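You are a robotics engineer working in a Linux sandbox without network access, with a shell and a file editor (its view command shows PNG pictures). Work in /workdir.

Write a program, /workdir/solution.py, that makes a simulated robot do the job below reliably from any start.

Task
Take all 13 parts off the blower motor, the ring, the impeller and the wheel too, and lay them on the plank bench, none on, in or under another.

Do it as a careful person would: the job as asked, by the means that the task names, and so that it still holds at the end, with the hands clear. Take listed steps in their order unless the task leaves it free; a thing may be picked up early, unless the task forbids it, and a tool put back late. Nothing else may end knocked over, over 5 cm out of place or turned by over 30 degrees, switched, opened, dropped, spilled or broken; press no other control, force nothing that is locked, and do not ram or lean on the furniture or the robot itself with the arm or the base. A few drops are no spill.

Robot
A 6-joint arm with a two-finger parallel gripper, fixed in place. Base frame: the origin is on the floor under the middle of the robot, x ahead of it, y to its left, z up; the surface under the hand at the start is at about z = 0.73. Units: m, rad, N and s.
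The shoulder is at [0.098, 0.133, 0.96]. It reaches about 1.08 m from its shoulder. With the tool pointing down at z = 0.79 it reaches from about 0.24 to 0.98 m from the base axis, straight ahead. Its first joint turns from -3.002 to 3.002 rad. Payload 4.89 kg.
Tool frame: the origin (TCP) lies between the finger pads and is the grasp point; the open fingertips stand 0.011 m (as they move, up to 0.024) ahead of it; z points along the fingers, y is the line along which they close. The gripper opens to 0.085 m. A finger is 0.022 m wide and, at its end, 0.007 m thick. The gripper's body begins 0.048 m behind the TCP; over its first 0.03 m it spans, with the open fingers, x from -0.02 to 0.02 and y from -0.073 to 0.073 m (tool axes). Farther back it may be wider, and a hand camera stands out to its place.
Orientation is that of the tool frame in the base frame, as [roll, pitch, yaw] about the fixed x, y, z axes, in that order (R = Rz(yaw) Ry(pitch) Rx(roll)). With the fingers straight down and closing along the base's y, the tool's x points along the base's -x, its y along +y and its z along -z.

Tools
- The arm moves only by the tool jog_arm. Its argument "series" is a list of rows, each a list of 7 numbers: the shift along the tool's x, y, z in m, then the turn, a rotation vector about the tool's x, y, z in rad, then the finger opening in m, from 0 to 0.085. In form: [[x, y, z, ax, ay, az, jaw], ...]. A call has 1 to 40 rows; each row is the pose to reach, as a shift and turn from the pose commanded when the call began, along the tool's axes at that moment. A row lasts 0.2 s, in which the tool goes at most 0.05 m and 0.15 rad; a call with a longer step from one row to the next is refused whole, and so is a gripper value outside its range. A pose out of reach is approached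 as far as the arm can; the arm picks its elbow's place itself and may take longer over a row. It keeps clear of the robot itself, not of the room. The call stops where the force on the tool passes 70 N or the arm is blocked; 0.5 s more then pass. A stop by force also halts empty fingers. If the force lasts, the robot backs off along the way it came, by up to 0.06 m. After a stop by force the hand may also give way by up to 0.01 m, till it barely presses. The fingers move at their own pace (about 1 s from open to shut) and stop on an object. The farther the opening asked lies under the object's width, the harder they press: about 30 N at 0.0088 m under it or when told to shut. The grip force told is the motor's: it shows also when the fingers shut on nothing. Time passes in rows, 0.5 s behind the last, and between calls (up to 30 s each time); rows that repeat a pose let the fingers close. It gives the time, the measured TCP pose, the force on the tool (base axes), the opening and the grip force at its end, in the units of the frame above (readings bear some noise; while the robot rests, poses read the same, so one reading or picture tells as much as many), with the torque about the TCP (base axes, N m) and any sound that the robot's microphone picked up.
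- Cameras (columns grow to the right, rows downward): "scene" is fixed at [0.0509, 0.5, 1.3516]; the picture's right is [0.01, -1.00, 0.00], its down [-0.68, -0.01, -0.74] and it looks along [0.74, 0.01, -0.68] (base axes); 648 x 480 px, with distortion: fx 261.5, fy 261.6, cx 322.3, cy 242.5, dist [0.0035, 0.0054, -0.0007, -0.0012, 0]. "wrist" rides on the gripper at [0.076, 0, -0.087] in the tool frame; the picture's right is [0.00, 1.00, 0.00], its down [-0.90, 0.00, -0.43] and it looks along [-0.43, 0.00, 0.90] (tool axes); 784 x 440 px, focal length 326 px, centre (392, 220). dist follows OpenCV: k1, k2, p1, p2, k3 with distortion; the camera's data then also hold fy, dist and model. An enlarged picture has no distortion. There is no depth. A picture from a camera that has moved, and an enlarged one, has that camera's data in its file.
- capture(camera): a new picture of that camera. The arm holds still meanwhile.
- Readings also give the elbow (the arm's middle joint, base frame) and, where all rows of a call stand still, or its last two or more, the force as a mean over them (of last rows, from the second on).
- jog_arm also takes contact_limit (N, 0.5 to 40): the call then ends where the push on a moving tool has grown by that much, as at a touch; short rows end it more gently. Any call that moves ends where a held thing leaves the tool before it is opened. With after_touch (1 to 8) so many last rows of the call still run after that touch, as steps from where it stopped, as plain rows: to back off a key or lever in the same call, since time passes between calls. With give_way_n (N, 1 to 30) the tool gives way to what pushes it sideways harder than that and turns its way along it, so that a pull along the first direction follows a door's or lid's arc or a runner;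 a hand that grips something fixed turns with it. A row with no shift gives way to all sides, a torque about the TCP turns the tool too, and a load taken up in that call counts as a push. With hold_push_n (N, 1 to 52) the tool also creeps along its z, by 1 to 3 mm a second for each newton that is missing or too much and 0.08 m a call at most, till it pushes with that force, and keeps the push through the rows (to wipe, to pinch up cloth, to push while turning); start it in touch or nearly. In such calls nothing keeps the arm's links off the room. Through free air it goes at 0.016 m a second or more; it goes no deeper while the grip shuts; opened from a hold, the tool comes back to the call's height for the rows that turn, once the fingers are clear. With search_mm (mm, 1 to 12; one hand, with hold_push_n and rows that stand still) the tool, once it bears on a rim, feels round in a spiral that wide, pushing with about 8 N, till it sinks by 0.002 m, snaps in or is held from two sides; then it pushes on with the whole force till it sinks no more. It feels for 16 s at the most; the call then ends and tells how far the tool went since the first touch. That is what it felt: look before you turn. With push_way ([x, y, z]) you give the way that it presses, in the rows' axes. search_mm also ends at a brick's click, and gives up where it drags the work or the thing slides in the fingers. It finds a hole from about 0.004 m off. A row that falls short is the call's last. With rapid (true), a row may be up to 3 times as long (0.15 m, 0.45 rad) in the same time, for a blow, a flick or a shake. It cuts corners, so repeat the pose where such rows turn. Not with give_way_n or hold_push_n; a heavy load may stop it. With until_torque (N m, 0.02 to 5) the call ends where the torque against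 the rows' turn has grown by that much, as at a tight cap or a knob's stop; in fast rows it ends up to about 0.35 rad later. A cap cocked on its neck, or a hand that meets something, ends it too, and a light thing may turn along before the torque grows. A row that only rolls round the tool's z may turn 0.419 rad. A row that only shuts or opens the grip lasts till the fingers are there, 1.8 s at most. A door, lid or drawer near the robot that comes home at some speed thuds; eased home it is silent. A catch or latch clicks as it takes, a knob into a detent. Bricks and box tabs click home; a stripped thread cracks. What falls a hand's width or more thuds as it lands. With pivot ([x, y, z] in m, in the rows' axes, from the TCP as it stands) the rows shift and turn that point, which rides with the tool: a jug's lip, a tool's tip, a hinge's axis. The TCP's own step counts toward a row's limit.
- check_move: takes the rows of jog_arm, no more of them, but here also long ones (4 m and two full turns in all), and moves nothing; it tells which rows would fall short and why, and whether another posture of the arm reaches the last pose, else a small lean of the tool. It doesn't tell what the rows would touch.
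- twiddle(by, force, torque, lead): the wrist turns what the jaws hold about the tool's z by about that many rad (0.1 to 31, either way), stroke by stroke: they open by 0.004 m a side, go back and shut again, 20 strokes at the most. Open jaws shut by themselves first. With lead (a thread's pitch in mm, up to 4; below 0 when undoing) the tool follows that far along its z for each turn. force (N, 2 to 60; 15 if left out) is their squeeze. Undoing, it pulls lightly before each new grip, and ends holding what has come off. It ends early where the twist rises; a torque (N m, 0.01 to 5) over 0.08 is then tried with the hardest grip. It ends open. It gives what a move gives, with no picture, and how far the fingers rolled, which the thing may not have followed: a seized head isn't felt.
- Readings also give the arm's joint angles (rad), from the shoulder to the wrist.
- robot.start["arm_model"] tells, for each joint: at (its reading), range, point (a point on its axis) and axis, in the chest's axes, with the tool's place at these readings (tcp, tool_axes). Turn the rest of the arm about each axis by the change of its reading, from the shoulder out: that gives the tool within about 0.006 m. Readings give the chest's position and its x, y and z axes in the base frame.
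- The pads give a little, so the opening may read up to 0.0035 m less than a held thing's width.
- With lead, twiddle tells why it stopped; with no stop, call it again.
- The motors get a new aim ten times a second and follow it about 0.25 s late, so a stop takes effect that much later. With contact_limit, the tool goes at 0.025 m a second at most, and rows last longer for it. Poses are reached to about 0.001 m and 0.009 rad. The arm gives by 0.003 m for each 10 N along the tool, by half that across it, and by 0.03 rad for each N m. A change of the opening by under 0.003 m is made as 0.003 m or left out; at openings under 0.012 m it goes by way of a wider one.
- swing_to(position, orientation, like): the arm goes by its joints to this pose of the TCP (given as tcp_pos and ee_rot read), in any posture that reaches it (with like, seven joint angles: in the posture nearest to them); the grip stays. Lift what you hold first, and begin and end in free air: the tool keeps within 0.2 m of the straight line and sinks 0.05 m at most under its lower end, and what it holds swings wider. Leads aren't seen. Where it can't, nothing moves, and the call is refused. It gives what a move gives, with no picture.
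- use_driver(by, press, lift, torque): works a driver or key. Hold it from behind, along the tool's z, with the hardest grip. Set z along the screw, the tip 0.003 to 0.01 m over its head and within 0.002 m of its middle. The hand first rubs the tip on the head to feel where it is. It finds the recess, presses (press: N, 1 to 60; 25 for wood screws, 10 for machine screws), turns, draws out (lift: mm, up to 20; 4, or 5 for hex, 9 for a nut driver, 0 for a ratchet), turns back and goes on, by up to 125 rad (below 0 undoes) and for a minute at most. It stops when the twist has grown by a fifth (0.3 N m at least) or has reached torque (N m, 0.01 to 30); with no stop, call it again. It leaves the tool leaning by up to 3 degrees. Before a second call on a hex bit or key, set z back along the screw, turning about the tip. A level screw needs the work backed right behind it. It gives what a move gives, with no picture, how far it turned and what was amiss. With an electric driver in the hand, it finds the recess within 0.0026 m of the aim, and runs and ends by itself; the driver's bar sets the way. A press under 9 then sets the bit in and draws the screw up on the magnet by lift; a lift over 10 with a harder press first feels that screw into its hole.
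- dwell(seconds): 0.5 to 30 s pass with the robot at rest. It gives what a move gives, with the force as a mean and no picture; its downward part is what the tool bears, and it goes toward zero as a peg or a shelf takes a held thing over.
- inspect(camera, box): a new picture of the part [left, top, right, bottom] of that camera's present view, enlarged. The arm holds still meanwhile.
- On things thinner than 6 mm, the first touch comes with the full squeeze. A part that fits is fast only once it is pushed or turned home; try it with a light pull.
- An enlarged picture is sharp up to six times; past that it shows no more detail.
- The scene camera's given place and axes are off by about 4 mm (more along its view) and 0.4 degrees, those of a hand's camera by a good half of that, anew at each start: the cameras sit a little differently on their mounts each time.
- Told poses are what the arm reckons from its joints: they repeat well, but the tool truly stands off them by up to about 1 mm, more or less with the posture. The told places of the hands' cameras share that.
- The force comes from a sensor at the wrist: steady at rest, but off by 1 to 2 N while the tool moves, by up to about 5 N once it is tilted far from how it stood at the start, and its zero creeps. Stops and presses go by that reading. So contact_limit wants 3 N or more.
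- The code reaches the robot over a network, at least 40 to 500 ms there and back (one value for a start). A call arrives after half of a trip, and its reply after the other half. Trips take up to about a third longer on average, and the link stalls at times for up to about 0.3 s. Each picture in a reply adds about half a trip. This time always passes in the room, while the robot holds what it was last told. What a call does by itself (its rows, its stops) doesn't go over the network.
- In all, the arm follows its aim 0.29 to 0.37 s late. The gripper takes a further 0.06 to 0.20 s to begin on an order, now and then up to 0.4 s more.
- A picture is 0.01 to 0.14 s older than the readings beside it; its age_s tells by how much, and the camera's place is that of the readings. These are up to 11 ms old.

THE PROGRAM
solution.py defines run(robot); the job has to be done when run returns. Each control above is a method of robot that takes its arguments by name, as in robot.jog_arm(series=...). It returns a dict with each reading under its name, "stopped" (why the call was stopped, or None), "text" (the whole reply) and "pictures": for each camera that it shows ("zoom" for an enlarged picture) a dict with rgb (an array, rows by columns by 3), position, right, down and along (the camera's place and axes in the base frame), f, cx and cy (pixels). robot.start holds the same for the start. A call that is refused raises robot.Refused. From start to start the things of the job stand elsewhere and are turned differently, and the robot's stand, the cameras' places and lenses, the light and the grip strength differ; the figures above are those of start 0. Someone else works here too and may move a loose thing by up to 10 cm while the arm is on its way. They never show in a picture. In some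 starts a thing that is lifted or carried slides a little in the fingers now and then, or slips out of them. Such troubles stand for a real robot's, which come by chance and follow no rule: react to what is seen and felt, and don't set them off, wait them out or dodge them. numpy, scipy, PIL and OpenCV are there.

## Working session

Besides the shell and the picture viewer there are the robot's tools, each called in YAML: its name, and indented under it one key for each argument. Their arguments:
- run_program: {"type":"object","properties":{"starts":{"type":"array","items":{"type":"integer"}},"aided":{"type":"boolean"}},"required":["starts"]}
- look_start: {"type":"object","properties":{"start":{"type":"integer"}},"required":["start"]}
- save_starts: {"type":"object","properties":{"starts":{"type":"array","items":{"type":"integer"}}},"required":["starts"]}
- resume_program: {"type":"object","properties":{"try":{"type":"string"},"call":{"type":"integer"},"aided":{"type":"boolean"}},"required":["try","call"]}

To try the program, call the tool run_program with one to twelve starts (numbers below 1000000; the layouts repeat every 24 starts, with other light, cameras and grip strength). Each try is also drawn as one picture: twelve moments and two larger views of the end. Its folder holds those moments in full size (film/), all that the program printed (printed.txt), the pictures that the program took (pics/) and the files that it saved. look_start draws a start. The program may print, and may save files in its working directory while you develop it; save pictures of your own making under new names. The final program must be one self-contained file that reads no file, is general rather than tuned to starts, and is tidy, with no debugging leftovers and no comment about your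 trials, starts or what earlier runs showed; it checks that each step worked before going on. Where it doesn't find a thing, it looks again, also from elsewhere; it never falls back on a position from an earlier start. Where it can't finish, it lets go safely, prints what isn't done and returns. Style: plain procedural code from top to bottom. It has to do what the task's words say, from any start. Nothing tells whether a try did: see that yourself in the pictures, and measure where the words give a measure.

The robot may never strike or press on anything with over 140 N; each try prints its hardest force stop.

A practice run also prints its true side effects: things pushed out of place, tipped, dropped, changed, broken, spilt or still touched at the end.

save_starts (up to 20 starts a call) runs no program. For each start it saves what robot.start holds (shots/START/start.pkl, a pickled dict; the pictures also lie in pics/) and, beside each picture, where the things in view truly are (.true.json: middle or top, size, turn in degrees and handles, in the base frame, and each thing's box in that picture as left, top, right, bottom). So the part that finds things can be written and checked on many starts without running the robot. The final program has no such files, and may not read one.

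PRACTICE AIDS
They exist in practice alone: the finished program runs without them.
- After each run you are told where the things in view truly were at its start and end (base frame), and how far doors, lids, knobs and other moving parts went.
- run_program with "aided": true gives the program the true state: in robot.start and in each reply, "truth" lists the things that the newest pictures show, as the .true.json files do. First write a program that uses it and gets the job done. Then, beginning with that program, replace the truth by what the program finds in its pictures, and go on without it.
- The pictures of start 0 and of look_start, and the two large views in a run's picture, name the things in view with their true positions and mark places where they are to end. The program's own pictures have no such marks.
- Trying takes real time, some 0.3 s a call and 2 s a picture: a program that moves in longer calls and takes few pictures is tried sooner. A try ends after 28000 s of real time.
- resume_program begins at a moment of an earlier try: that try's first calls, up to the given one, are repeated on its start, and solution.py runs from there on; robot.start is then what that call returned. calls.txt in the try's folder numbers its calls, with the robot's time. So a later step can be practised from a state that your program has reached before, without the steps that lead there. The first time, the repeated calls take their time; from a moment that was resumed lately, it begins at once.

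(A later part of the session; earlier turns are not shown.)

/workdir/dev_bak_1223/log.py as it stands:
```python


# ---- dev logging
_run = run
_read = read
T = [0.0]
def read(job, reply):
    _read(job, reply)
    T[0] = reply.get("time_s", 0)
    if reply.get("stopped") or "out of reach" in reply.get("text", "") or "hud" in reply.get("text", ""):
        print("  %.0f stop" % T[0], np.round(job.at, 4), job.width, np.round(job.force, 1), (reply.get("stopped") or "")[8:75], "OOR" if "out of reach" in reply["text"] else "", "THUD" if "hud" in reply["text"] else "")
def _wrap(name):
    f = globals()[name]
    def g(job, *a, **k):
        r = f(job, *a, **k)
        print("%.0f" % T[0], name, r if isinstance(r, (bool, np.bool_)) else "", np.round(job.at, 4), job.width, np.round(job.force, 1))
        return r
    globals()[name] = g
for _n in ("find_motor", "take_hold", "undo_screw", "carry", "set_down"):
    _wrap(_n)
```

```bash
cd /workdir && ls && ls runs | tail -20 && cat build.sh show.sh sub.py && wc -l dev/p*.py dev/log.py dev/inject.py
```

```text
build.sh
dev
dev_bak_1223
log.txt
mont.py
pics
runs
shots
show.sh
solution.py
start0
sub.py
summ.py
014_start14
015_start14
016_start14
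016_start3
016_start4
016_start9
017_start4
018_start12
018_start16
018_start17
018_start3
018_start4
018_start7
019_start4
020_start0
020_start12
020_start18
020_start22
020_start23
020_start4
#!/bin/bash
# usage: build.sh [extra dev files...]
cd /workdir; cat dev/p1_core.py dev/p2_bench.py dev/p3_take.py dev/p4_scan.py dev/p5_run.py "$@" > solution.py; python -c "import solution"; wc -l solution.py
#!/bin/bash
# prints only the steps in which something went amiss
python - "$@" <<'PY'
import sys,re
for run in sys.argv[1:]:
    print('#####',run)
    txt=open(f'/workdir/runs/{run}/log.txt').read()
    blocks=re.split(r'(?m)^(?=== )',txt)
    for k,b in enumerate(blocks):
        if re.search(r'FAILED|OOR|THUD|False \[|Not done',b) and not (k==0):
            L=[l for l in b.splitlines() if not re.search(r'carry False|lift False|spot \(|fresh|True \[|True\) \[|touch',l)]
            print('\n'.join(re.sub(r' +',' ',l)[:210] for l in L))
PY
def sub(p,a,b):
    s=open(p).read(); assert s.count(a)==1,(p,a,s.count(a)); open(p,'w').write(s.replace(a,b))
  392 dev/p1_core.py
  141 dev/p2_bench.py
  149 dev/p3_take.py
  169 dev/p4_scan.py
  114 dev/p5_run.py
   82 dev/log.py
   34 dev/inject.py
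 1081 total
```

```bash
cd /workdir && cat dev/p1_core.py dev/p2_bench.py
```

```text
"""Takes the 13 parts off the blower motor and lays them apart on the bench.

Places on the motor are given in its own frame: the origin lies on the bench top under the shaft,
x points away from the side with the capacitor and the connector, y toward the capacitor, z up.
"""
from types import SimpleNamespace

import cv2
import numpy as np
from scipy import ndimage
from scipy.optimize import minimize
from scipy.sparse import coo_matrix
from scipy.sparse.csgraph import connected_components
from scipy.spatial import cKDTree
from scipy.spatial.transform import Rotation

BENCH_GUESS = 0.73
OPEN = 0.085
EYE = np.array([0.076, 0.0, -0.087])         # the wrist camera in the tool frame
SHOULDER_OFFSET = 0.133                      # the arm's plane passes this far left of the base axis
REACH = (0.33, 0.93)                         # radii at which parts are laid down
SHAFT_TOP = 0.167
QUARTER = np.pi / 2

# The open fingers in the wrist picture (left one; the right one is its mirror image).
FINGER_OUTLINE = np.array([(240, 256), (299, 256), (299, 320), (268, 420), (392, 420), (392, 440),
                           (0, 440), (0, 415), (55, 358), (140, 340), (215, 275)])
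CLOSE_BOX = [182, 20, 602, 256]              # the part of the wrist picture that is free of fingers
BENCH_BOXES = [[left, top, left + 392, top + 220] for top in (0, 200) for left in (10, 382)]
CLOSE_LEAN = 0.2                             # with this lean, that part looks straight down
FRONT_LEAN, REAR_LEAN = 0.2, -0.25           # leans for the views of the bench before and behind the motor

SCAN_HEIGHT = 0.35                           # of the camera above the bench, for close pictures
CELL = 0.002                                 # of the maps of the bench
GAP = 0.04                                   # left between parts on the bench
SLACK = 0.016                                # a held part may slide this far without catching on anything
TALLEST = 0.05                               # of the things that lie on the bench
GATE = (-0.13, 0.0, 0.0)                     # parts leave the motor by this place
SPECK = 45                                   # cells; a glint may change this much of a thing that lies still
TRIES = 8                                    # at what has been missed or has slipped out

# Rooms on the bench are lists of discs: (along the hand's heading, across it, radius).
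LYING_ROTOR = [(along, 0, 0.02) for along in np.arange(-0.08, 0.05, 0.02)]
ROTOR_ROOM = [(-0.06, 0, 0.055), (0, 0, 0.05), (0.06, 0, 0.05), (0.12, 0, 0.03), (0.22, 0, 0.0)]    # last: the wrist
ROTOR_LEAN = -0.7                            # the hand's lean that lets it lay the rotor on its side
STROKE = 0.75                                # the fingers turn a screw from this angle on one side to the other


def solid(top, radius=0.0, place=(0, 0), half=(0, 0), bore=0.0):
    """An upright block: all within radius of a rectangle with these half sides, less a bore."""
    return SimpleNamespace(top=top, radius=radius, place=place, half=half, bore=bore)


def part(name, foot, radius, solids, clear, tips, width, opening, yaw=QUARTER):
    """A part in its seat, the height that its foot has to pass, and how the fingers take it."""
    return SimpleNamespace(name=name, foot=foot, radius=radius, solids=solids, place=solids[0].place, top=solids[0].top,
                           clear=clear, tips=tips, width=width, opening=opening, yaw=yaw)


CAPACITOR_AT, CONNECTOR_AT, POST_Y = (-0.034, 0.062), (-0.036, -0.062), 0.0393
FRAME = [solid(0.035, half=(0.059, 0.084)), solid(0.012, half=(0.011, 0.106)), solid(0.041, 0.031), solid(0.047, 0.0135),
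         solid(0.045, 0.0175, CAPACITOR_AT), solid(0.043, 0, CONNECTOR_AT, (0.014, 0.02)),
         *[solid(0.11, 0.0068, (0, side * POST_Y)) for side in (-1, 1)],
         *[solid(0.062, 0.006, (0, side * 0.0275), (0.013, 0)) for side in (-1, 1)]]

WHEEL = part("belt wheel", 0.149, 0.017, [solid(0.165, 0.017)], clear=SHAFT_TOP, tips=0.151, width=0.034, opening=0.05)
IMPELLER = part("impeller", 0.135, 0.028, [solid(0.149, 0.028)],
                clear=SHAFT_TOP, tips=0.132, width=0.056, opening=0.072)
SCREWS = [part(f"{name} bell screw", 0.105, 0.0055, [solid(0.12, 0.0055, (0, side * POST_Y))],
               clear=0.116, tips=0.1167, width=0.0104, opening=0.016) for name, side in (("right", -1), ("left", 1))]
BELL = part("end bell", 0.095, 0.048, [solid(0.127, 0.015), solid(0.116, 0.031), solid(0.116, half=(0.008, 0.0475))],
            clear=SHAFT_TOP, tips=0.102, width=0.062, opening=0.078)
COPPER_RING = part("copper wire ring", 0.095, 0.0265, [solid(0.108, 0.0265)],
                   clear=SHAFT_TOP, tips=0.0995, width=0.0524, opening=0.068)
BEARING = part("shaft bearing", 0.107, 0.011, [solid(0.114, 0.011)],
               clear=SHAFT_TOP, tips=0.103, width=0.022, opening=0.036)
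ROTOR = part("rotor", 0.047, 0.016,
             [solid(SHAFT_TOP, 0.002), solid(0.135, 0.0038), solid(0.107, 0.005), solid(0.095, 0.016)],
             clear=0.095, tips=0.13, width=0.0076, opening=0.03, yaw=0.0)
STATOR = part("stator", 0.055, 0.029, [solid(0.095, 0.029, bore=0.017)],
              clear=0.062, tips=0.064, width=0.058, opening=0.076)
BURNT_RING = part("burnt wire ring", 0.041, 0.0235, [solid(0.054, 0.0235)],
                  clear=0.062, tips=0.0425, width=0.047, opening=0.066)
SLEEVE = part("bronze sleeve", 0.041, 0.009, [solid(0.061, 0.009)], clear=0.05, tips=0.049, width=0.018, opening=0.032)
CAPACITOR = part("capacitor", 0.035, 0.013, [solid(0.088, 0.01, CAPACITOR_AT), solid(0.079, 0.013, CAPACITOR_AT)],
                 clear=0.043, tips=0.053, width=0.0256, opening=0.04, yaw=-0.9)
CONNECTOR = part("connector block", 0.035, 0.018, [solid(0.057, 0, CONNECTOR_AT, (0.009, 0.015))],
                 clear=0.043, tips=0.0445, width=0.018, opening=0.032)
PARTS = [WHEEL, IMPELLER, *SCREWS, BELL, COPPER_RING, BEARING, ROTOR, STATOR, BURNT_RING, SLEEVE, CAPACITOR, CONNECTOR]


# ---------------------------------------------------------------- moving the arm

def spin(angle):
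    return Rotation.from_euler("z", angle).as_matrix()


def hand_axes(yaw, lean=0.0):
    """Fingers down, closing across the heading yaw; a positive lean swings them to the camera's side."""
    return spin(yaw) @ np.diag([-1.0, 1.0, -1.0]) @ Rotation.from_euler("y", lean).as_matrix()


def heading(axes):
    return np.arctan2(-axes[0, 1], axes[1, 1])


def wrap(angle, period=2 * np.pi):
    return (angle + period / 2) % period - period / 2


def bearing(point):
    return np.arctan2(point[1], point[0])


def within(point, radius):
    """The point, drawn in toward the base axis if it lies farther out than radius."""
    share = min(1.0, radius / np.hypot(point[0], point[1]))
    return np.asarray(point, float) * (share, share, 1)


def neutral_yaw(point):
    """The heading at which the last joint stands in the middle of its range."""
    return bearing(point) - np.arcsin(SHOULDER_OFFSET / max(np.hypot(point[0], point[1]), 0.3))


def easy_yaw(yaw, point):
    """Of the two headings that close the fingers along the same line, the one nearer to neutral."""
    neutral = neutral_yaw(point)
    return neutral + wrap(yaw - neutral, np.pi)


def tip_ahead(opening):
    """How far the fingertips stand ahead of the TCP; the fingers swing on links 57.5 mm long."""
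    return np.sqrt(0.0575 ** 2 - (0.037 - (OPEN - opening) / 2) ** 2) - 0.033


def turn_between(a, b):
    return Rotation.from_matrix(a.T @ b).as_rotvec()


def read(job, reply):
    job.at = np.array(reply["tcp_pos"], float)
    job.at_axes = Rotation.from_euler("xyz", reply["ee_rot"]).as_matrix()
    job.width = reply["grip_width"]
    job.force = np.array(reply["wrist_force"], float)


def leg(job, path, to=None, axes=None, jaw=None, step=0.045, turn=0.14, wait=0):
    """Extends a path, a list of (position, axes, opening), by a straight piece. None keeps a value."""
    start, start_axes, start_jaw = path[-1] if path else job.aim
    end = start if to is None else np.array([a if b is None else b for a, b in zip(start, to)], float)
    swing = np.zeros(3) if axes is None else turn_between(start_axes, axes)
    count = int(np.ceil(max(1, np.linalg.norm(end - start) / step, np.linalg.norm(swing) / turn)))
    for share in np.arange(1, count + 1) / count:
        path.append((start + share * (end - start), start_axes @ Rotation.from_rotvec(share * swing).as_matrix(),
                     start_jaw if jaw is None else jaw))
    path.extend([path[-1]] * wait)
    return path


def aim_after_stop(job, path):
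    """The commanded pose after a stop: the point of the path at which the tool stands."""
    best, least, earliest = (job.at, job.at_axes, path[-1][2]), 0.003, -5
    for (a, a_axes, _), (b, b_axes, jaw) in zip(path, path[1:]):
        share, earliest = np.clip((job.at - a) @ (b - a) / max((b - a) @ (b - a), 1e-12), earliest, 1), 0
        point = a + share * (b - a)
        axes = a_axes @ Rotation.from_rotvec(share * turn_between(a_axes, b_axes)).as_matrix()
        miss = np.linalg.norm(point - job.at) + 0.1 * np.linalg.norm(turn_between(axes, job.at_axes))
        if miss < least:
            best, least = (point, axes, jaw), miss
    return best


def follow(job, path, **limits):
    """Runs a path and tells whether the arm got to its end.

    Rows count from the commanded pose, which is not told. job.aim keeps it, and is drawn toward
    the readings whenever the tool stands free.
    """
    for first in range(0, len(path), 40):
        piece = path[first:first + 40]
        start, start_axes, _ = job.aim
        rows = [[*map(float, start_axes.T @ (point - start)), *map(float, turn_between(start_axes, axes)), float(jaw)]
                for point, axes, jaw in piece]
        reply = job.robot.jog_arm(series=rows, **limits)
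        read(job, reply)
        if reply["stopped"] or "out of reach" in reply["text"]:
            job.aim, job.readings = aim_after_stop(job, [job.aim] + piece), 2
            return False
        point, axes, jaw = piece[-1]
        if np.linalg.norm(job.force - job.idle_force) < 1.5:
            job.readings = min(job.readings + 1, 6)
            point = point + (job.at - point) / job.readings
            axes = axes @ Rotation.from_rotvec(turn_between(axes, job.at_axes) / job.readings).as_matrix()
        job.aim = (point, axes, jaw)
    return True


def move(job, to=None, axes=None, jaw=None, step=0.045, wait=0, **limits):
    return follow(job, leg(job, [], to, axes, jaw, step, wait=wait), **limits)


def travel(job, to, axes, jaw=None):
    """Goes up, across above everything, and down to a pose. Turns go by way of the neutral heading."""
    start, start_axes, _ = job.aim
    height = max(job.safe_z, min(start[2], to[2]))
    path = leg(job, [], [None, None, height]) if start[2] < height - 0.001 else []
    over = np.array([to[0], to[1], max(height, to[2])])
    yaw_from = neutral_yaw(start) + wrap(heading(start_axes) - neutral_yaw(start))
    yaw_to = neutral_yaw(to) + wrap(heading(axes) - neutral_yaw(to))
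    if abs(yaw_to - yaw_from) > 2.5:
        middle = (over + (path[-1][0] if path else start)) / 2
        leg(job, path, middle, hand_axes((yaw_from + yaw_to) / 2), jaw)
    leg(job, path, over, axes, jaw, wait=1)
    if to[2] < over[2] - 0.001:
        leg(job, path, to, step=0.035, wait=1)
    arrived = follow(job, path)
    if arrived:
        job.idle_force = job.force
    return arrived


def feel_down(job, z, limit=3.0, step=0.002):
    """Lowers the tool to z and tells whether it touched something on the way."""
    return not move(job, [None, None, z], step=step, contact_limit=limit)


# ---------------------------------------------------------------- pictures

def take_picture(job, box=None):
    """A picture of the wrist camera, or a part of it enlarged, with the camera's place corrected."""
    if box is None:
        box, picture = [0, 0, 784, 440], dict(job.robot.capture(camera="wrist")["pictures"]["wrist"])
    else:
        picture = dict(job.robot.inspect(camera="wrist", box=box)["pictures"]["zoom"])
    picture["position"] = np.array(picture["position"], float) + job.at_axes @ job.eye_error
    picture["tool_axes"] = job.at_axes
    picture["log"] = np.log(picture["rgb"].astype(np.float32) + 8)
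    picture["clear"] = np.ones(picture["rgb"].shape[:2], np.float32)
    scale = picture["rgb"].shape[1] / (box[2] - box[0])
    for outline in (FINGER_OUTLINE, FINGER_OUTLINE * (-1, 1) + (784, 0)):
        cv2.fillPoly(picture["clear"], [np.int32((outline - box[:2]) * scale)], 0.0)
    return picture


def look_from(job, eye, axes, box=None):
    """Brings the wrist camera to eye and takes a picture."""
    for _ in range(3):
        if travel(job, np.asarray(eye) - axes @ EYE, axes, OPEN):
            break
    return take_picture(job, box)


def project(picture, points):
    rays = np.asarray(points) - picture["position"]
    depth = np.maximum(rays @ picture["along"], 1e-3)
    return (np.float32(picture["cx"] + picture["f"] * (rays @ picture["right"]) / depth),
            np.float32(picture["cy"] + picture["f"] * (rays @ picture["down"]) / depth))


def sample(picture, image, points):
    """The values of an image of that picture at a 2-D array of points in the room."""
    return cv2.remap(image, *project(picture, points), cv2.INTER_LINEAR, borderMode=cv2.BORDER_CONSTANT)


def blur(image, sigma):
    return cv2.GaussianBlur(image, (0, 0), sigma)


def level_grid(centre, half, cell, z):
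    steps = np.arange(-half, half + cell / 2, cell)
    x, y = np.meshgrid(centre[0] + steps, centre[1] + steps, indexing="ij")
    return np.dstack([x, y, np.full_like(x, z)])


def ring_mean(image, cell, inner, outer):
    reach = int(np.ceil(outer / cell))
    radius = np.hypot(*np.mgrid[-reach:reach + 1, -reach:reach + 1]) * cell
    kernel = np.float32((radius >= inner) & (radius <= outer))
    return cv2.filter2D(image, -1, kernel / kernel.sum())


# ---------------------------------------------------------------- finding the motor

def circle_edge(x, y, z, radius, count):
    angles = np.arange(count) * 2 * np.pi / count
    normals = np.c_[np.cos(angles), np.sin(angles), np.zeros(count)]
    return np.c_[np.array([x, y, z]) + radius * normals, normals]


# Edges that show from above, as rows of point and normal.
AXIS_EDGES = np.vstack([circle_edge(0, 0, 0.165, 0.0169, 64), circle_edge(0, 0, SHAFT_TOP, 0.002, 12)])
SIDE_EDGES = np.vstack([circle_edge(-0.034, 0.062, 0.0772, 0.011, 32), circle_edge(-0.034, 0.062, 0.0762, 0.013, 24),
                        circle_edge(0, 0.0393, 0.119, 0.0044, 20), circle_edge(0, -0.0393, 0.119, 0.0044, 20),
                        *[circle_edge(-0.036, y, 0.0567, 0.0031, 10) for y in (-0.053, -0.062, -0.071)]])


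def wheel_candidates(picture):
    """Places where an evenly rust-red disc of the wheel's size shows at its height, the likeliest first."""
    cell = 0.002
    grid = level_grid(picture["position"], 0.6, cell, BENCH_GUESS + 0.165)
    seen = ndimage.minimum_filter(sample(picture, picture["clear"], grid), 21) > 0.99
    redness = sample(picture, picture["log"][..., 0] - picture["log"][..., 1], grid)
    disc = ring_mean(redness, cell, 0.005, 0.015)
    spread = np.sqrt(np.maximum(ring_mean(redness ** 2, cell, 0.005, 0.015) - disc ** 2, 0))
    around = np.sort([np.roll(disc, shift, (0, 1)) for shift in np.int32(circle_edge(0, 0, 0, 20, 8)[:, :2])], 0)[-3]
    score = np.where(seen, disc - 1.5 * spread - around, 0)
    peaks = np.argwhere((score == ndimage.maximum_filter(score, 31)) & (score > 0.04))
    return [grid[i, j] for i, j in sorted(peaks, key=lambda peak: -score[tuple(peak)])[:2]]


def edge_scores(picture, image, edges, poses, gap):
    """How well the edges show for each motor pose (x, y, z, yaw)."""
    poses = np.atleast_2d(poses)
    turns = Rotation.from_euler("z", poses[:, 3:]).as_matrix().reshape(-1, 3, 3)
    points = np.einsum("pij,ej->pei", turns, edges[:, :3]) + poses[:, None, :3]
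    normals = np.einsum("pij,ej->pei", turns, edges[:, 3:]) * gap
    change = sample(picture, image, points + normals) - sample(picture, image, points - normals)
    light = change.mean(-1)
    colour = ((change - light[..., None]) ** 2).sum(-1)
    return np.minimum((light ** 2 + 6 * colour) ** 0.25, 1.0).mean(-1)


def fit_motor(picture, guess):
    """The motor's pose (x, y, z, yaw) in a close picture from above, and the worse of its edges' scores."""
    rough = blur(picture["log"], 2.5)
    places = level_grid(guess, 0.025, 0.001, BENCH_GUESS).reshape(-1, 3)
    poses = np.c_[places, np.zeros(len(places))]
    pose = poses[np.argmax(edge_scores(picture, rough, AXIS_EDGES, poses, 0.001))]
    poses = np.array([pose + (0, 0, rise, yaw) for rise in np.arange(-0.012, 0.013, 0.004)
                      for yaw in np.arange(-np.pi, np.pi, 0.01)])
    pose = poses[np.argmax(edge_scores(picture, rough, SIDE_EDGES, poses, 0.001))]
    edges = np.vstack([AXIS_EDGES, SIDE_EDGES])
    unit = np.array([0.001, 0.001, 0.002, 0.01])
    for image, gap in ((rough, 0.001), (blur(picture["log"], 1.1), 0.0004)):
        found = minimize(lambda v: -edge_scores(picture, image, edges, pose + v * unit, gap)[0], np.zeros(4),
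                         method="Nelder-Mead", options={"initial_simplex": np.eye(5, 4, -1), "xatol": 0.02})
        pose = pose + found.x * unit
    return pose, min(edge_scores(picture, image, part, pose, gap)[0] for part in (AXIS_EDGES, SIDE_EDGES))


def locate_motor(job, guess):
    """Fits the motor from two opposite headings, which also tells how the camera sits, and feels its height."""
    poses, axes = [], []
    for side in (-QUARTER, QUARTER):
        eye = within((guess[0], guess[1], BENCH_GUESS + 0.35), 0.885)
        picture = look_from(job, eye, hand_axes(bearing(guess) + side, CLOSE_LEAN), CLOSE_BOX)
        pose, score = fit_motor(picture, guess)
        if score < 0.5:
            return False
        poses.append(pose)
        axes.append(picture["tool_axes"])
        guess = pose[:2]
    if np.linalg.norm(poses[0][:3] - poses[1][:3]) > 0.02 or abs(wrap(poses[0][3] - poses[1][3])) > 0.05:
        return False
    centre = (poses[0][:3] + poses[1][:3]) / 2
    top = centre[2] + SHAFT_TOP + tip_ahead(0.0)
    travel(job, [centre[0], centre[1], top + 0.015], hand_axes(neutral_yaw(centre) + QUARTER), 0.0)
    if not feel_down(job, top - 0.015, step=0.001):
        return False
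    centre[2] = job.at[2] - tip_ahead(0.0) - SHAFT_TOP
    job.origin, job.yaw = centre, poses[0][3] + wrap(poses[1][3] - poses[0][3]) / 2
    job.eye_error = np.mean([turn.T @ (centre - pose[:3]) for turn, pose in zip(axes, poses)], axis=0)
    return True


def find_motor(job):
    for radius in (0.63, 0.42):
        for angle in (0.55, 0.0, -0.55, 1.1, -1.1):
            eye = (radius * np.cos(angle), radius * np.sin(angle), BENCH_GUESS + 0.54)
            for guess in wheel_candidates(look_from(job, eye, hand_axes(angle, -0.15))):
                if REACH[0] < np.hypot(guess[0], guess[1]) < 0.98 and locate_motor(job, guess):
                    return True
    return False


def in_room(job, point):
    """A point of the motor's frame in the base frame."""
    return np.asarray(point, float) @ spin(job.yaw).T + job.origin


def in_motor(job, point):
    return (np.asarray(point, float) - job.origin) @ spin(job.yaw)


def new_job(robot):
    job = SimpleNamespace(robot=robot, readings=1, eye_error=np.zeros(3), safe_z=BENCH_GUESS + 0.23,
                          seated=list(PARTS), undone=[])
    read(job, robot.start)
    job.aim = (job.at, job.at_axes, min(job.width, OPEN))
    job.idle_force = job.force
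    return job


# ---------------------------------------------------------------- watching the bench

def bench_view(job, lean):
    """The bench as seen from a fixed place in front of the motor, mapped onto job.grid."""
    eye = within(in_room(job, (-0.19, 0, 0.55)), 0.72)
    view = SimpleNamespace(eye=eye, seen=joined(job, []), colour=np.zeros(job.grid.shape, np.float32))
    for box in BENCH_BOXES:
        picture = take_picture(job, box) if view.seen.any() else look_from(job, eye, hand_axes(job.yaw, lean), box)
        without_gaps = cv2.morphologyEx(blur(picture["log"], 1.0), cv2.MORPH_CLOSE, np.ones((4, 4), np.uint8))
        seen = sample(picture, picture["clear"], job.grid) > 0.99
        view.colour[seen], view.seen[seen] = sample(picture, without_gaps, job.grid)[seen], True
    return view


def distance_to(mask):
    return ndimage.distance_transform_edt(~mask) * CELL if mask.any() else np.ones(mask.shape)


def patches(mask, least):
    """The connected patches of a mask that have at least so many cells."""
    labels, _ = ndimage.label(mask, np.ones((3, 3)))
    return [labels == label for label, size in enumerate(np.bincount(labels.ravel())) if label and size >= least]


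def joined(job, masks):
    return np.any([np.zeros(job.grid.shape[:2], bool), *masks], axis=0)


def other_things(job, view):
    """Where the colour is far from that of most of the bench round the motor: tools, the floor."""
    distance = np.linalg.norm(job.grid - job.origin, axis=2)
    colours = view.colour[view.seen & (distance > 0.12) & (distance < 0.35)]
    usual = np.ones(len(colours), bool)
    for _ in range(5):
        mean = colours[usual].mean(0)
        whiten = np.linalg.cholesky(np.linalg.inv(np.cov(colours[usual].T) + 1e-5 * np.eye(3)))
        usual = np.linalg.norm((colours - mean) @ whiten, axis=1) < 3.5
    return joined(job, patches(view.seen & ~job.behind_motor & (np.linalg.norm((view.colour - mean) @ whiten, axis=2) > 7), 12))


def changes(job, before, after):
    """Where two views from the same place differ by more than a shift of a cell would explain."""
    seen, near = before.seen & after.seen, np.ones((3, 3), np.uint8)
    old, new = before.colour + np.median((after.colour - before.colour)[seen], axis=0), after.colour
    sizes = []
    for one, other in ((old, new), (new, old)):
        change = one - np.clip(one, cv2.erode(other, near), cv2.dilate(other, near))
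        light = change.mean(-1)
        sizes.append(np.sqrt(light ** 2 + 4 * ((change - light[..., None]) ** 2).sum(-1)))
    mask = ndimage.binary_closing(seen & (np.maximum(*sizes) > 0.14), iterations=2)
    return joined(job, patches(ndimage.binary_fill_holes(mask), 8))


def cell_values(job, image, points):
    """The values of a map of the bench at points in the room."""
    cells = np.int32(np.round((np.asarray(points)[..., :2] - job.grid[0, 0, :2]) / CELL))
    cells = np.clip(cells, 0, len(image) - 1)
    return image[cells[..., 0], cells[..., 1]]


def map_bench(job):
    """Takes the views of the bench that later ones are compared with."""
    job.grid = level_grid(job.origin, 0.6, CELL, job.origin[2])
    x, y, _ = np.moveaxis(in_motor(job, job.grid), -1, 0)
    job.under_motor = (np.abs(x) < 0.06) & (np.abs(y) < 0.085) | (np.abs(x) < 0.012) & (np.abs(y) < 0.107)
    job.behind_motor = (x > -0.066) & (x < 0.14) & (np.abs(y) < 0.11)
    job.rear_view = bench_view(job, REAR_LEAN)
    job.empty = job.view = bench_view(job, FRONT_LEAN)
    job.foreign = job.taken = other_things(job, job.empty)
    job.filled = joined(job, [])


def survey(job):
    """Looks at the bench again and notes what is taken. Gives the patches that are new since the last look."""
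    before, job.view = job.view, bench_view(job, FRONT_LEAN)
    room, job.taken = distance_to(job.taken), job.foreign | changes(job, job.empty, job.view) & ~job.behind_motor
    return [patch for patch in patches(changes(job, before, job.view) & job.taken, 8)
            if patch.sum() > SPECK or room[patch].min() > 0.006]


def new_in_rear(job):
    """Looks at the bench behind the motor, and tells whether something has come there since the last look."""
    before, job.rear_view = job.rear_view, bench_view(job, REAR_LEAN)
    return bool(patches(changes(job, before, job.rear_view) & ~job.behind_motor & ~job.view.seen, SPECK // 2))


def choose_spot(job, radius, discs, yaws, taken):
    """A free place and heading for a part, and whether it can be carried there low over the bench.

    discs is the room that the part and then the hand need. Far places are filled first, so the way
    to the others stays open.
    """
    room = distance_to(taken | job.under_motor)
    inside = distance_to(~job.empty.seen | job.foreign)
    spots = job.grid[::5, ::5].reshape(-1, 3)
    gate = in_room(job, GATE)
    away = np.linalg.norm(spots - gate, axis=1)
    usable = (away < 0.38) & (in_motor(job, spots)[:, 0] < 0) & (np.linalg.norm(spots - job.origin, axis=1) > 0.19)
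    spots, away = spots[usable], away[usable]
    lanes = gate + np.linspace(0, 1, 35)[:, None, None] * (spots - gate)
    blocked = (cell_values(job, distance_to(taken & ~job.under_motor), lanes) < radius + 0.015).mean(0)
    over_foreign = cell_values(job, distance_to(job.foreign), lanes).min(0) < radius + 0.015
    ease_of_way = (blocked == 0) - blocked - 0.5 * over_foreign - np.abs(away - 0.29)
    best, best_score = None, -np.inf
    for yaw in yaws:
        centres = [spots + spin(yaw) @ (along, across, 0) for along, across, _ in discs]
        spare = np.min([cell_values(job, room, centre) - disc[2] for centre, disc in zip(centres, discs)], axis=0)
        reach = np.linalg.norm(np.array(centres)[..., :2], axis=2)
        on_bench = np.all([cell_values(job, inside, centre) > max(disc[2], 0.06)
                           for centre, disc in zip(centres, discs) if disc[2] > GAP], axis=0)
        score = np.where((reach.min(0) > REACH[0]) & (reach.max(0) < REACH[1]) & on_bench & (spare > -0.02),
                         ease_of_way + 100 * np.minimum(spare, 0), -np.inf)
        if len(score) and score.max() > best_score + 0.01:
            index = np.argmax(score)
            best, best_score = SimpleNamespace(at=spots[index], yaw=yaw, low=blocked[index] == 0), score[index]
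    return best


def covered(job, at, yaw, discs):
    """The cells of the bench under discs laid out at a place and heading."""
    return joined(job, [np.linalg.norm(job.grid - at - spin(yaw) @ (along, across, 0), axis=2) < radius
                        for along, across, radius in discs])


def plan_spot(job, grasp):
    """The place for what the grasp takes. The rotor needs the most room, so a place is kept for it."""
    taken = job.taken | job.filled
    if grasp.lean or ROTOR in job.seated:
        spot = choose_spot(job, 0.02, ROTOR_ROOM, [job.yaw], taken)
        if grasp.lean:
            return spot
        if spot:
            taken = taken | covered(job, spot.at, spot.yaw, LYING_ROTOR + [(0.06, 0, 0.02), (0.08, 0, 0.02)])
    side = grasp.width / 2 + 0.023
    discs = [(along, across, radius + GAP) for along, across, radius in grasp.discs]
    yaws = grasp.yaw + QUARTER * np.array([0, 0.5, -0.5, 1, -1])
    yaws = yaws[np.abs(yaws - neutral_yaw(job.origin)) < 1.8]
    extent = max(np.hypot(along, across) + radius for along, across, radius in grasp.discs)
    return choose_spot(job, extent, discs + [(0, side, 0.025), (0, -side, 0.025)], yaws, taken)
```

```bash
cd /workdir && cat dev/p3_take.py dev/p4_scan.py
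```

```text
# ---------------------------------------------------------------- taking a part off and laying it down

def seat_grasp(job, piece):
    """How to take a part from its seat. drop is the TCP's height above the part's foot."""
    tips = in_room(job, (*piece.place, piece.tips))
    lean = ROTOR_LEAN if piece is ROTOR else 0.0
    yaw = job.yaw if piece is ROTOR else easy_yaw(job.yaw + piece.yaw, tips)
    at = tips - hand_axes(yaw, lean)[:, 2] * (0.01 if piece is ROTOR else tip_ahead(piece.width))
    return SimpleNamespace(at=at, yaw=yaw, lean=lean, opening=piece.opening, width=piece.width, least=piece.width - 0.004,
                           drop=at[2] - job.origin[2] - piece.foot, clear=job.origin[2] + piece.clear,
                           discs=LYING_ROTOR if piece is ROTOR else [(0, 0, piece.radius)], screwed=piece in SCREWS)


def back_off(job, opening):
    """Opens the fingers and draws the hand straight up. A leaning hand rights itself once it is clear."""
    path = leg(job, [], jaw=min(opening, OPEN), wait=1)
    leg(job, path, [None, None, job.aim[0][2] + 0.04], step=0.01)
    follow(job, leg(job, path, [None, None, max(job.safe_z, path[-1][0][2])], hand_axes(heading(job.aim[1]))))


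def reach_down(job, grasp, yaw):
    """Lowers the open fingers round the part, and tells whether they got there. A first stop may be noise."""
    if not travel(job, [grasp.at[0], grasp.at[1], job.safe_z], hand_axes(yaw, grasp.lean), grasp.opening):
        return False
    for _ in range(2):
        if feel_down(job, grasp.at[2], step=0.004):
            move(job, job.at + (0, 0, 0.0007))
        if job.at[2] < grasp.at[2] + 0.003:
            return True
    return False


def ease(job):
    """Gives way to what pushes the hand sideways."""
    for _ in range(3):
        if np.linalg.norm((job.force - job.idle_force)[:2]) > 3:
            move(job, [job.at[0], job.at[1], None], wait=1)


def take_hold(job, grasp):
    """Shuts the fingers on the part. Where they catch something wider beneath it, they try again higher up."""
    if not reach_down(job, grasp, grasp.yaw):
        return False
    for _ in range(4):
        move(job, jaw=0.0)
        ease(job)
        if job.width < grasp.width + 0.005:
            return job.width > grasp.least
        follow(job, leg(job, leg(job, [], jaw=grasp.opening, wait=1), job.aim[0] + (0, 0, 0.004)))
        grasp.drop += 0.004
    return False


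def undo_screw(job, grasp):
    """Turns a screw out with the fingertips, and ends holding it once a light pull shows it free.

    The strokes are short so that the hand stays clear of the shaft.
    """
    back, forth = hand_axes(grasp.yaw - STROKE), hand_axes(grasp.yaw + STROKE)
    if not reach_down(job, grasp, grasp.yaw - STROKE):
        return False
    height = job.aim[0][2]
    for strokes in [2, 20] + [2] * 12:
        path = leg(job, [], [job.at[0], job.at[1], height])
        for _ in range(strokes):
            leg(job, path, jaw=grasp.opening)
            leg(job, path, axes=back, turn=0.4, wait=1)
            leg(job, path, jaw=0.0)
            leg(job, path, axes=forth, turn=0.4, wait=1)
        if not follow(job, path) or abs(job.width - grasp.width) > 0.003:
            return False
        if move(job, [None, None, height + 0.006], step=0.001, wait=1, contact_limit=5) and job.at[2] > height + 0.004:
            return True
    return False


def still_held(job, least=0.001):
    """Gives empty fingers the time to shut, and tells whether they stay apart."""
    move(job, wait=4)
    return job.width > least


def lift(job, grasp):
    """Draws the held part straight up till it is clear, and tells whether it came along."""
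    least = 0.5 * job.width
    for _ in range(3):
        if move(job, [None, None, grasp.clear + SLACK + grasp.drop], step=0.01, contact_limit=12):
            return job.width > least
        if not still_held(job, least):
            return False
        ease(job)
    return False


def carry(job, grasp, spot):
    """Takes the lifted part by way of the gate, and then low over the bench, to above its spot."""
    height = job.origin[2] + (0.009 if spot.low else TALLEST) + SLACK
    path = leg(job, [], [*in_room(job, GATE)[:2], None], step=0.03)
    leg(job, path, [None, None, height + grasp.drop], step=0.03)
    if grasp.lean:
        leg(job, path, [*spot.at[:2], height + 0.035], hand_axes(spot.yaw, grasp.lean + QUARTER), step=0.03)
    else:
        leg(job, path, [*spot.at[:2], None], hand_axes(spot.yaw), step=0.03)
    return follow(job, leg(job, path, wait=1)) and job.width > 0.001


def set_down(job, grasp):
    """Lowers the held part till it touches, and tells whether that was at the bench's height."""
    resting = job.origin[2] + (0.026 if grasp.lean else grasp.drop)
    return feel_down(job, job.origin[2] + 0.01, limit=4.0) and job.at[2] < resting + SLACK + 0.006


def move_to_bench(job, grasp, spot):
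    """Sets the lifted part down at its spot, or at another if something is there. Gives the spot, or None."""
    for last in (False, False, True):
        resting = carry(job, grasp, spot) and set_down(job, grasp)
        if not still_held(job):
            return None
        if resting:
            return spot
        job.filled = job.filled | covered(job, spot.at, spot.yaw, grasp.discs)
        spot = None if last else plan_spot(job, grasp)
        if not (spot and lift(job, grasp)):
            break
    if still_held(job):
        feel_down(job, job.origin[2] + 0.01, limit=4.0)
    return None


def transfer(job, grasp):
    """One try at taking something to the bench. Tells whether it was laid down and is seen to lie there."""
    spot = plan_spot(job, grasp)
    held = bool(spot) and (undo_screw(job, grasp) if grasp.screwed else take_hold(job, grasp))
    spot = move_to_bench(job, grasp, spot) if held and lift(job, grasp) else None
    back_off(job, min(job.width + 0.014, OPEN if spot else grasp.opening))
    fresh = survey(job)
    if held:
        job.held, job.arrived = True, job.arrived or bool(spot or fresh or new_in_rear(job))
        job.fallen = max(fresh, key=lambda patch: patch.sum() - 0.7 * job.older[patch].sum(), default=joined(job, []))
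    if spot:
        room = covered(job, spot.at, spot.yaw, grasp.discs)
        job.filled = job.filled | room
        if distance_to(room)[joined(job, fresh)].min(initial=1.0) < 0.02:
            job.fallen = joined(job, [])
            return True
    job.failed.append((grasp, 0.35 if held else 1.0))
    return False


# ---------------------------------------------------------------- parts that have slipped out

def top_of(job, blocks, points, margin):
    """The height in the room of the highest block within margin of each point, else that of the bench."""
    flat = in_motor(job, points)[..., :2]
    height = np.zeros(flat.shape[:-1])
    for block in blocks:
        away = np.linalg.norm(np.maximum(np.abs(flat - block.place) - block.half, 0), axis=-1)
        inside = (away <= block.radius + margin) & (away >= block.bore - margin)
        height = np.maximum(height, block.top * inside)
    return height + job.origin[2]


def ground(job, points, margin):
    """The height of the bench, or of the motor as it now is, within margin of each point."""
    return top_of(job, FRAME + [block for piece in job.seated for block in piece.solids], points, margin)


def vivid(picture):
    light = picture["log"].mean(-1, keepdims=True)
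    return light + 2 * (picture["log"] - light)


def thin_edges(picture):
    """Edges well above the grain, less faint ones beside strong ones, which would take on their depth."""
    slopes = [cv2.Sobel(blur(vivid(picture), 1.3), -1, *order) for order in ((1, 0), (0, 1))]
    strength = np.hypot(*slopes).max(-1)
    scaled = [np.int16(np.clip(20 * slope / np.percentile(strength, 30), -9999, 9999)) for slope in slopes]
    return (cv2.Canny(*scaled, 50, 75, L2gradient=True) > 0) & (strength > 0.45 * ndimage.maximum_filter(strength, 19))


def match_costs(pictures, rays, heights):
    """For each height and pixel of the first picture, how badly the other four agree with it.

    Of two opposite pictures the better counts, as the other may have the point hidden.
    """
    first, size = pictures[0], pictures[0]["rgb"].shape[1::-1]
    details = [blur(vivid(picture), 1.0) - blur(vivid(picture), 4.0) for picture in pictures]
    corners = np.array([(0, 0), (size[0] - 1, 0), (0, size[1] - 1), (size[0] - 1, size[1] - 1)])
    costs = []
    for z in heights:
        plane = first["position"] + rays[corners[:, 1], corners[:, 0]] * (z - first["position"][2])
        misses = []
        for picture, detail in zip(pictures[1:], details[1:]):
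            warp = cv2.getPerspectiveTransform(np.c_[project(picture, plane)], np.float32(corners))
            miss = cv2.absdiff(cv2.warpPerspective(detail, warp, size), details[0])
            misses.append(blur(cv2.transform(miss, np.ones((1, 3))), 2.0))
        costs.append(np.minimum(misses[0], misses[2]) + np.minimum(misses[1], misses[3]))
    return np.array(costs)


def edge_points(job, pictures):
    """Points in the room on the edges that the first picture shows, found by stereo with the others."""
    first = pictures[0]
    rows, columns = np.indices(first["rgb"].shape[:2])
    rays = (first["f"] * np.array(first["along"]) + (columns[..., None] - first["cx"]) * first["right"]
            + (rows[..., None] - first["cy"]) * first["down"])
    rays /= rays[..., 2:]
    heights = job.origin[2] + SCAN_HEIGHT - 1 / np.linspace(1 / (SCAN_HEIGHT + 0.012), 1 / (SCAN_HEIGHT - 0.19), 110)
    edge = thin_edges(first)
    costs = match_costs(pictures, rays, heights)
    grain, costs = np.median(costs.min(0)), costs[:, edge]
    best = np.clip(costs.argmin(0), 1, len(heights) - 2)
    below, least, above = (costs[best + step, np.arange(len(best))] for step in (-1, 0, 1))
    level = best + np.clip((below - above) / np.maximum(2 * (below - 2 * least + above), 1e-6), -0.5, 0.5)
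    rival = np.where(np.abs(np.arange(len(heights))[:, None] - best) > 4, costs, np.inf).min(0)
    z = np.interp(level, np.arange(len(heights)), heights)
    points = first["position"] + rays[edge] * (z - first["position"][2])[:, None]
    return points[rival > 1.12 * least + 0.15 * grain]


def as_surveyed(job, mask, points):
    """For each point, whether the view of the bench shows it within a mask."""
    rays = points - job.view.eye
    return cell_values(job, distance_to(mask), job.view.eye + rays * (job.origin[2] - job.view.eye[2]) / rays[:, 2:]) < 0.003


def scan(job, centre):
    """Looks down on a place from five sides, and gives the points that stand above the bench and the motor.

    Points that the motor would hide are mismatches. Low edges count where a part is known to have fallen.
    """
    eye = within((centre[0], centre[1], job.origin[2] + SCAN_HEIGHT), 0.9)
    yaw = neutral_yaw(eye) + np.clip(wrap(job.yaw + np.pi - neutral_yaw(eye)), -2.65, 2.65)
    points = edge_points(job, [look_from(job, eye + spin(yaw) @ (x, y, 0), hand_axes(yaw, CLOSE_LEAN), CLOSE_BOX)
                               for x, y in ((0, 0), (0.04, 0), (0, 0.04), (-0.04, 0), (0, -0.04))])
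    known = as_surveyed(job, job.fallen, points) & ~as_surveyed(job, job.older, points)
    points[known, 2] = np.maximum(points[known, 2], job.origin[2] + 0.006)
    sight = points + np.linspace(0, 0.4, 25)[:, None, None] * (eye - points)
    points = points[(sight[..., 2] > ground(job, sight, 0.0025) + 0.004).all(0)]
    return points[cKDTree(points).query_ball_point(points, 0.003, return_length=True) >= 6]


def heaps(points, among):
    """Sorts the chosen points into groups that lie together, and gives a mask for each, the largest first."""
    pairs = cKDTree(points * (1, 1, 0.5)).query_pairs(0.018, output_type="ndarray")
    pairs = pairs[among[pairs].all(1)]
    _, labels = connected_components(coo_matrix((np.ones(len(pairs)), pairs.T), shape=(len(points),) * 2))
    sizes = np.bincount(labels)
    return [labels == label for label in np.argsort(-sizes) if sizes[label] >= 20]


def hand_underside(along, across, width, opening):
    """How far above the fingertips the hand's underside is, at places along and across its heading."""
    side = np.abs(across)
    palm = tip_ahead(width) + 0.048
    slope = 1.3 * np.maximum(side - opening / 2 - 0.008, 0)
    height = np.where((np.hypot(along, across) < 0.048) | ((np.abs(along + 0.07) < 0.03) & (side < 0.04)),
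                      palm + 0.025, np.inf)
    height = np.where((np.abs(along) < 0.021) & (side < 0.075),
                      np.where(side < width / 2, palm, np.maximum(slope, 0.036)), height)
    return np.where((np.abs(along) < 0.012) & (side > width / 2 - 0.002) & (side < 0.075), slope, height)


def outline(flat):
    """Discs that cover points."""
    cells = np.unique(np.round(flat / 0.015) @ (1, 1j)) * 0.015
    return [(cell.real, cell.imag, 0.008) for cell in cells]


def bites(heap):
    """Strips of a heap, given in a heading's axes, that the pads could close on: (along, points, demerit).

    A strip goes right across the heap, or takes in only the first or the last wall that it meets.
    """
    middle = np.percentile(heap[:, 0], [1, 99]).mean()
    for shift in (0, np.median(heap[:, 0]) - middle, -0.005, 0.005, -0.01, 0.01):
        strip = heap[np.abs(heap[:, 0] - middle - shift) < 0.011]
        strip = strip[np.argsort(strip[:, 1])]
        walls = np.split(strip, np.flatnonzero(np.diff(strip[:, 1]) > 0.009) + 1)
        for bite, demerit in [(strip, 0.0)] + ([(walls[0], 0.02), (walls[-1], 0.02)] if len(walls) > 1 else []):
            if len(bite) >= 12:
                yield middle + shift, bite, demerit + (0.4 * abs(shift) if abs(shift) in (0.005, 0.01) else 0.0)


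def loose_grasps(job, points, chosen):
    """Ways to take the chosen points from above without meeting the motor or the other points, the best first."""
    heap = points[chosen]
    low, high = np.percentile(heap, [1, 99], axis=0)
    middle = (low + high) / 2
    terrain = level_grid(middle, 0.11, CELL, 0).reshape(-1, 3)
    terrain[:, 2] = ground(job, terrain, 0.001)
    obstacles = np.vstack([terrain[terrain[:, 2] > job.origin[2]], points[~chosen], (*middle[:2], job.origin[2])])
    foot = max(ground(job, heap, 0.0).min(), low[2] - 0.045)
    way_out = np.linspace(middle, in_room(job, GATE), 30)
    clear = max(ground(job, way_out, 0.06).max(), job.origin[2] + TALLEST)
    grasps = []
    for yaw in (neutral_yaw(middle) + neutral_yaw(job.origin)) / 2 + np.arange(-2.4, 2.4, 0.1):
        own, around = heap @ spin(yaw), obstacles @ spin(yaw)
        for along, bite, demerit in bites(own):
            sides = np.percentile(bite[:, 1], [1, 99], method="nearest")
            ends = [bite[np.abs(bite[:, 1] - side) < 0.003] for side in sides]
            tops = [np.percentile(end[:, 2], 80) for end in ends]
            across, width = sides.mean(), sides[1] - sides[0] + 0.001
            skew = sum(abs(end[:, 0].mean() - along) for end in ends) + abs(tops[0] - tops[1])
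            rest = np.vstack([around, own[np.abs(own[:, 1] - across) > width / 2 + 0.008]]) - (along, across, 0)
            for opening in {min(width + play, OPEN) for play in (0.008, 0.016, 0.028)}:
                tips = max((rest[:, 2] - hand_underside(rest[:, 0], rest[:, 1], width, opening)).max() + 0.001,
                           job.origin[2] + 0.001, min(tops) - 0.025, high[2] - 0.055)
                if opening > width + 0.007 and tips < min(tops) - 0.002:
                    at = spin(yaw) @ (along, across, tips + tip_ahead(width))
                    worth = (min(min(tops) - tips, 0.012) + 0.04 * np.sqrt(opening - width)
                             - 0.7 * skew - 0.1 * width - 0.25 * (np.ptp(own[:, 1]) - width) - demerit)
                    grasps.append(SimpleNamespace(at=at, yaw=yaw, lean=0.0, opening=opening, width=width, least=0.4 * width,
                                                  drop=at[2] - foot, clear=clear, screwed=False, worth=worth,
                                                  discs=outline(own[:, :2] - (along, across))))
    return sorted(grasps, key=lambda grasp: -grasp.worth)
```

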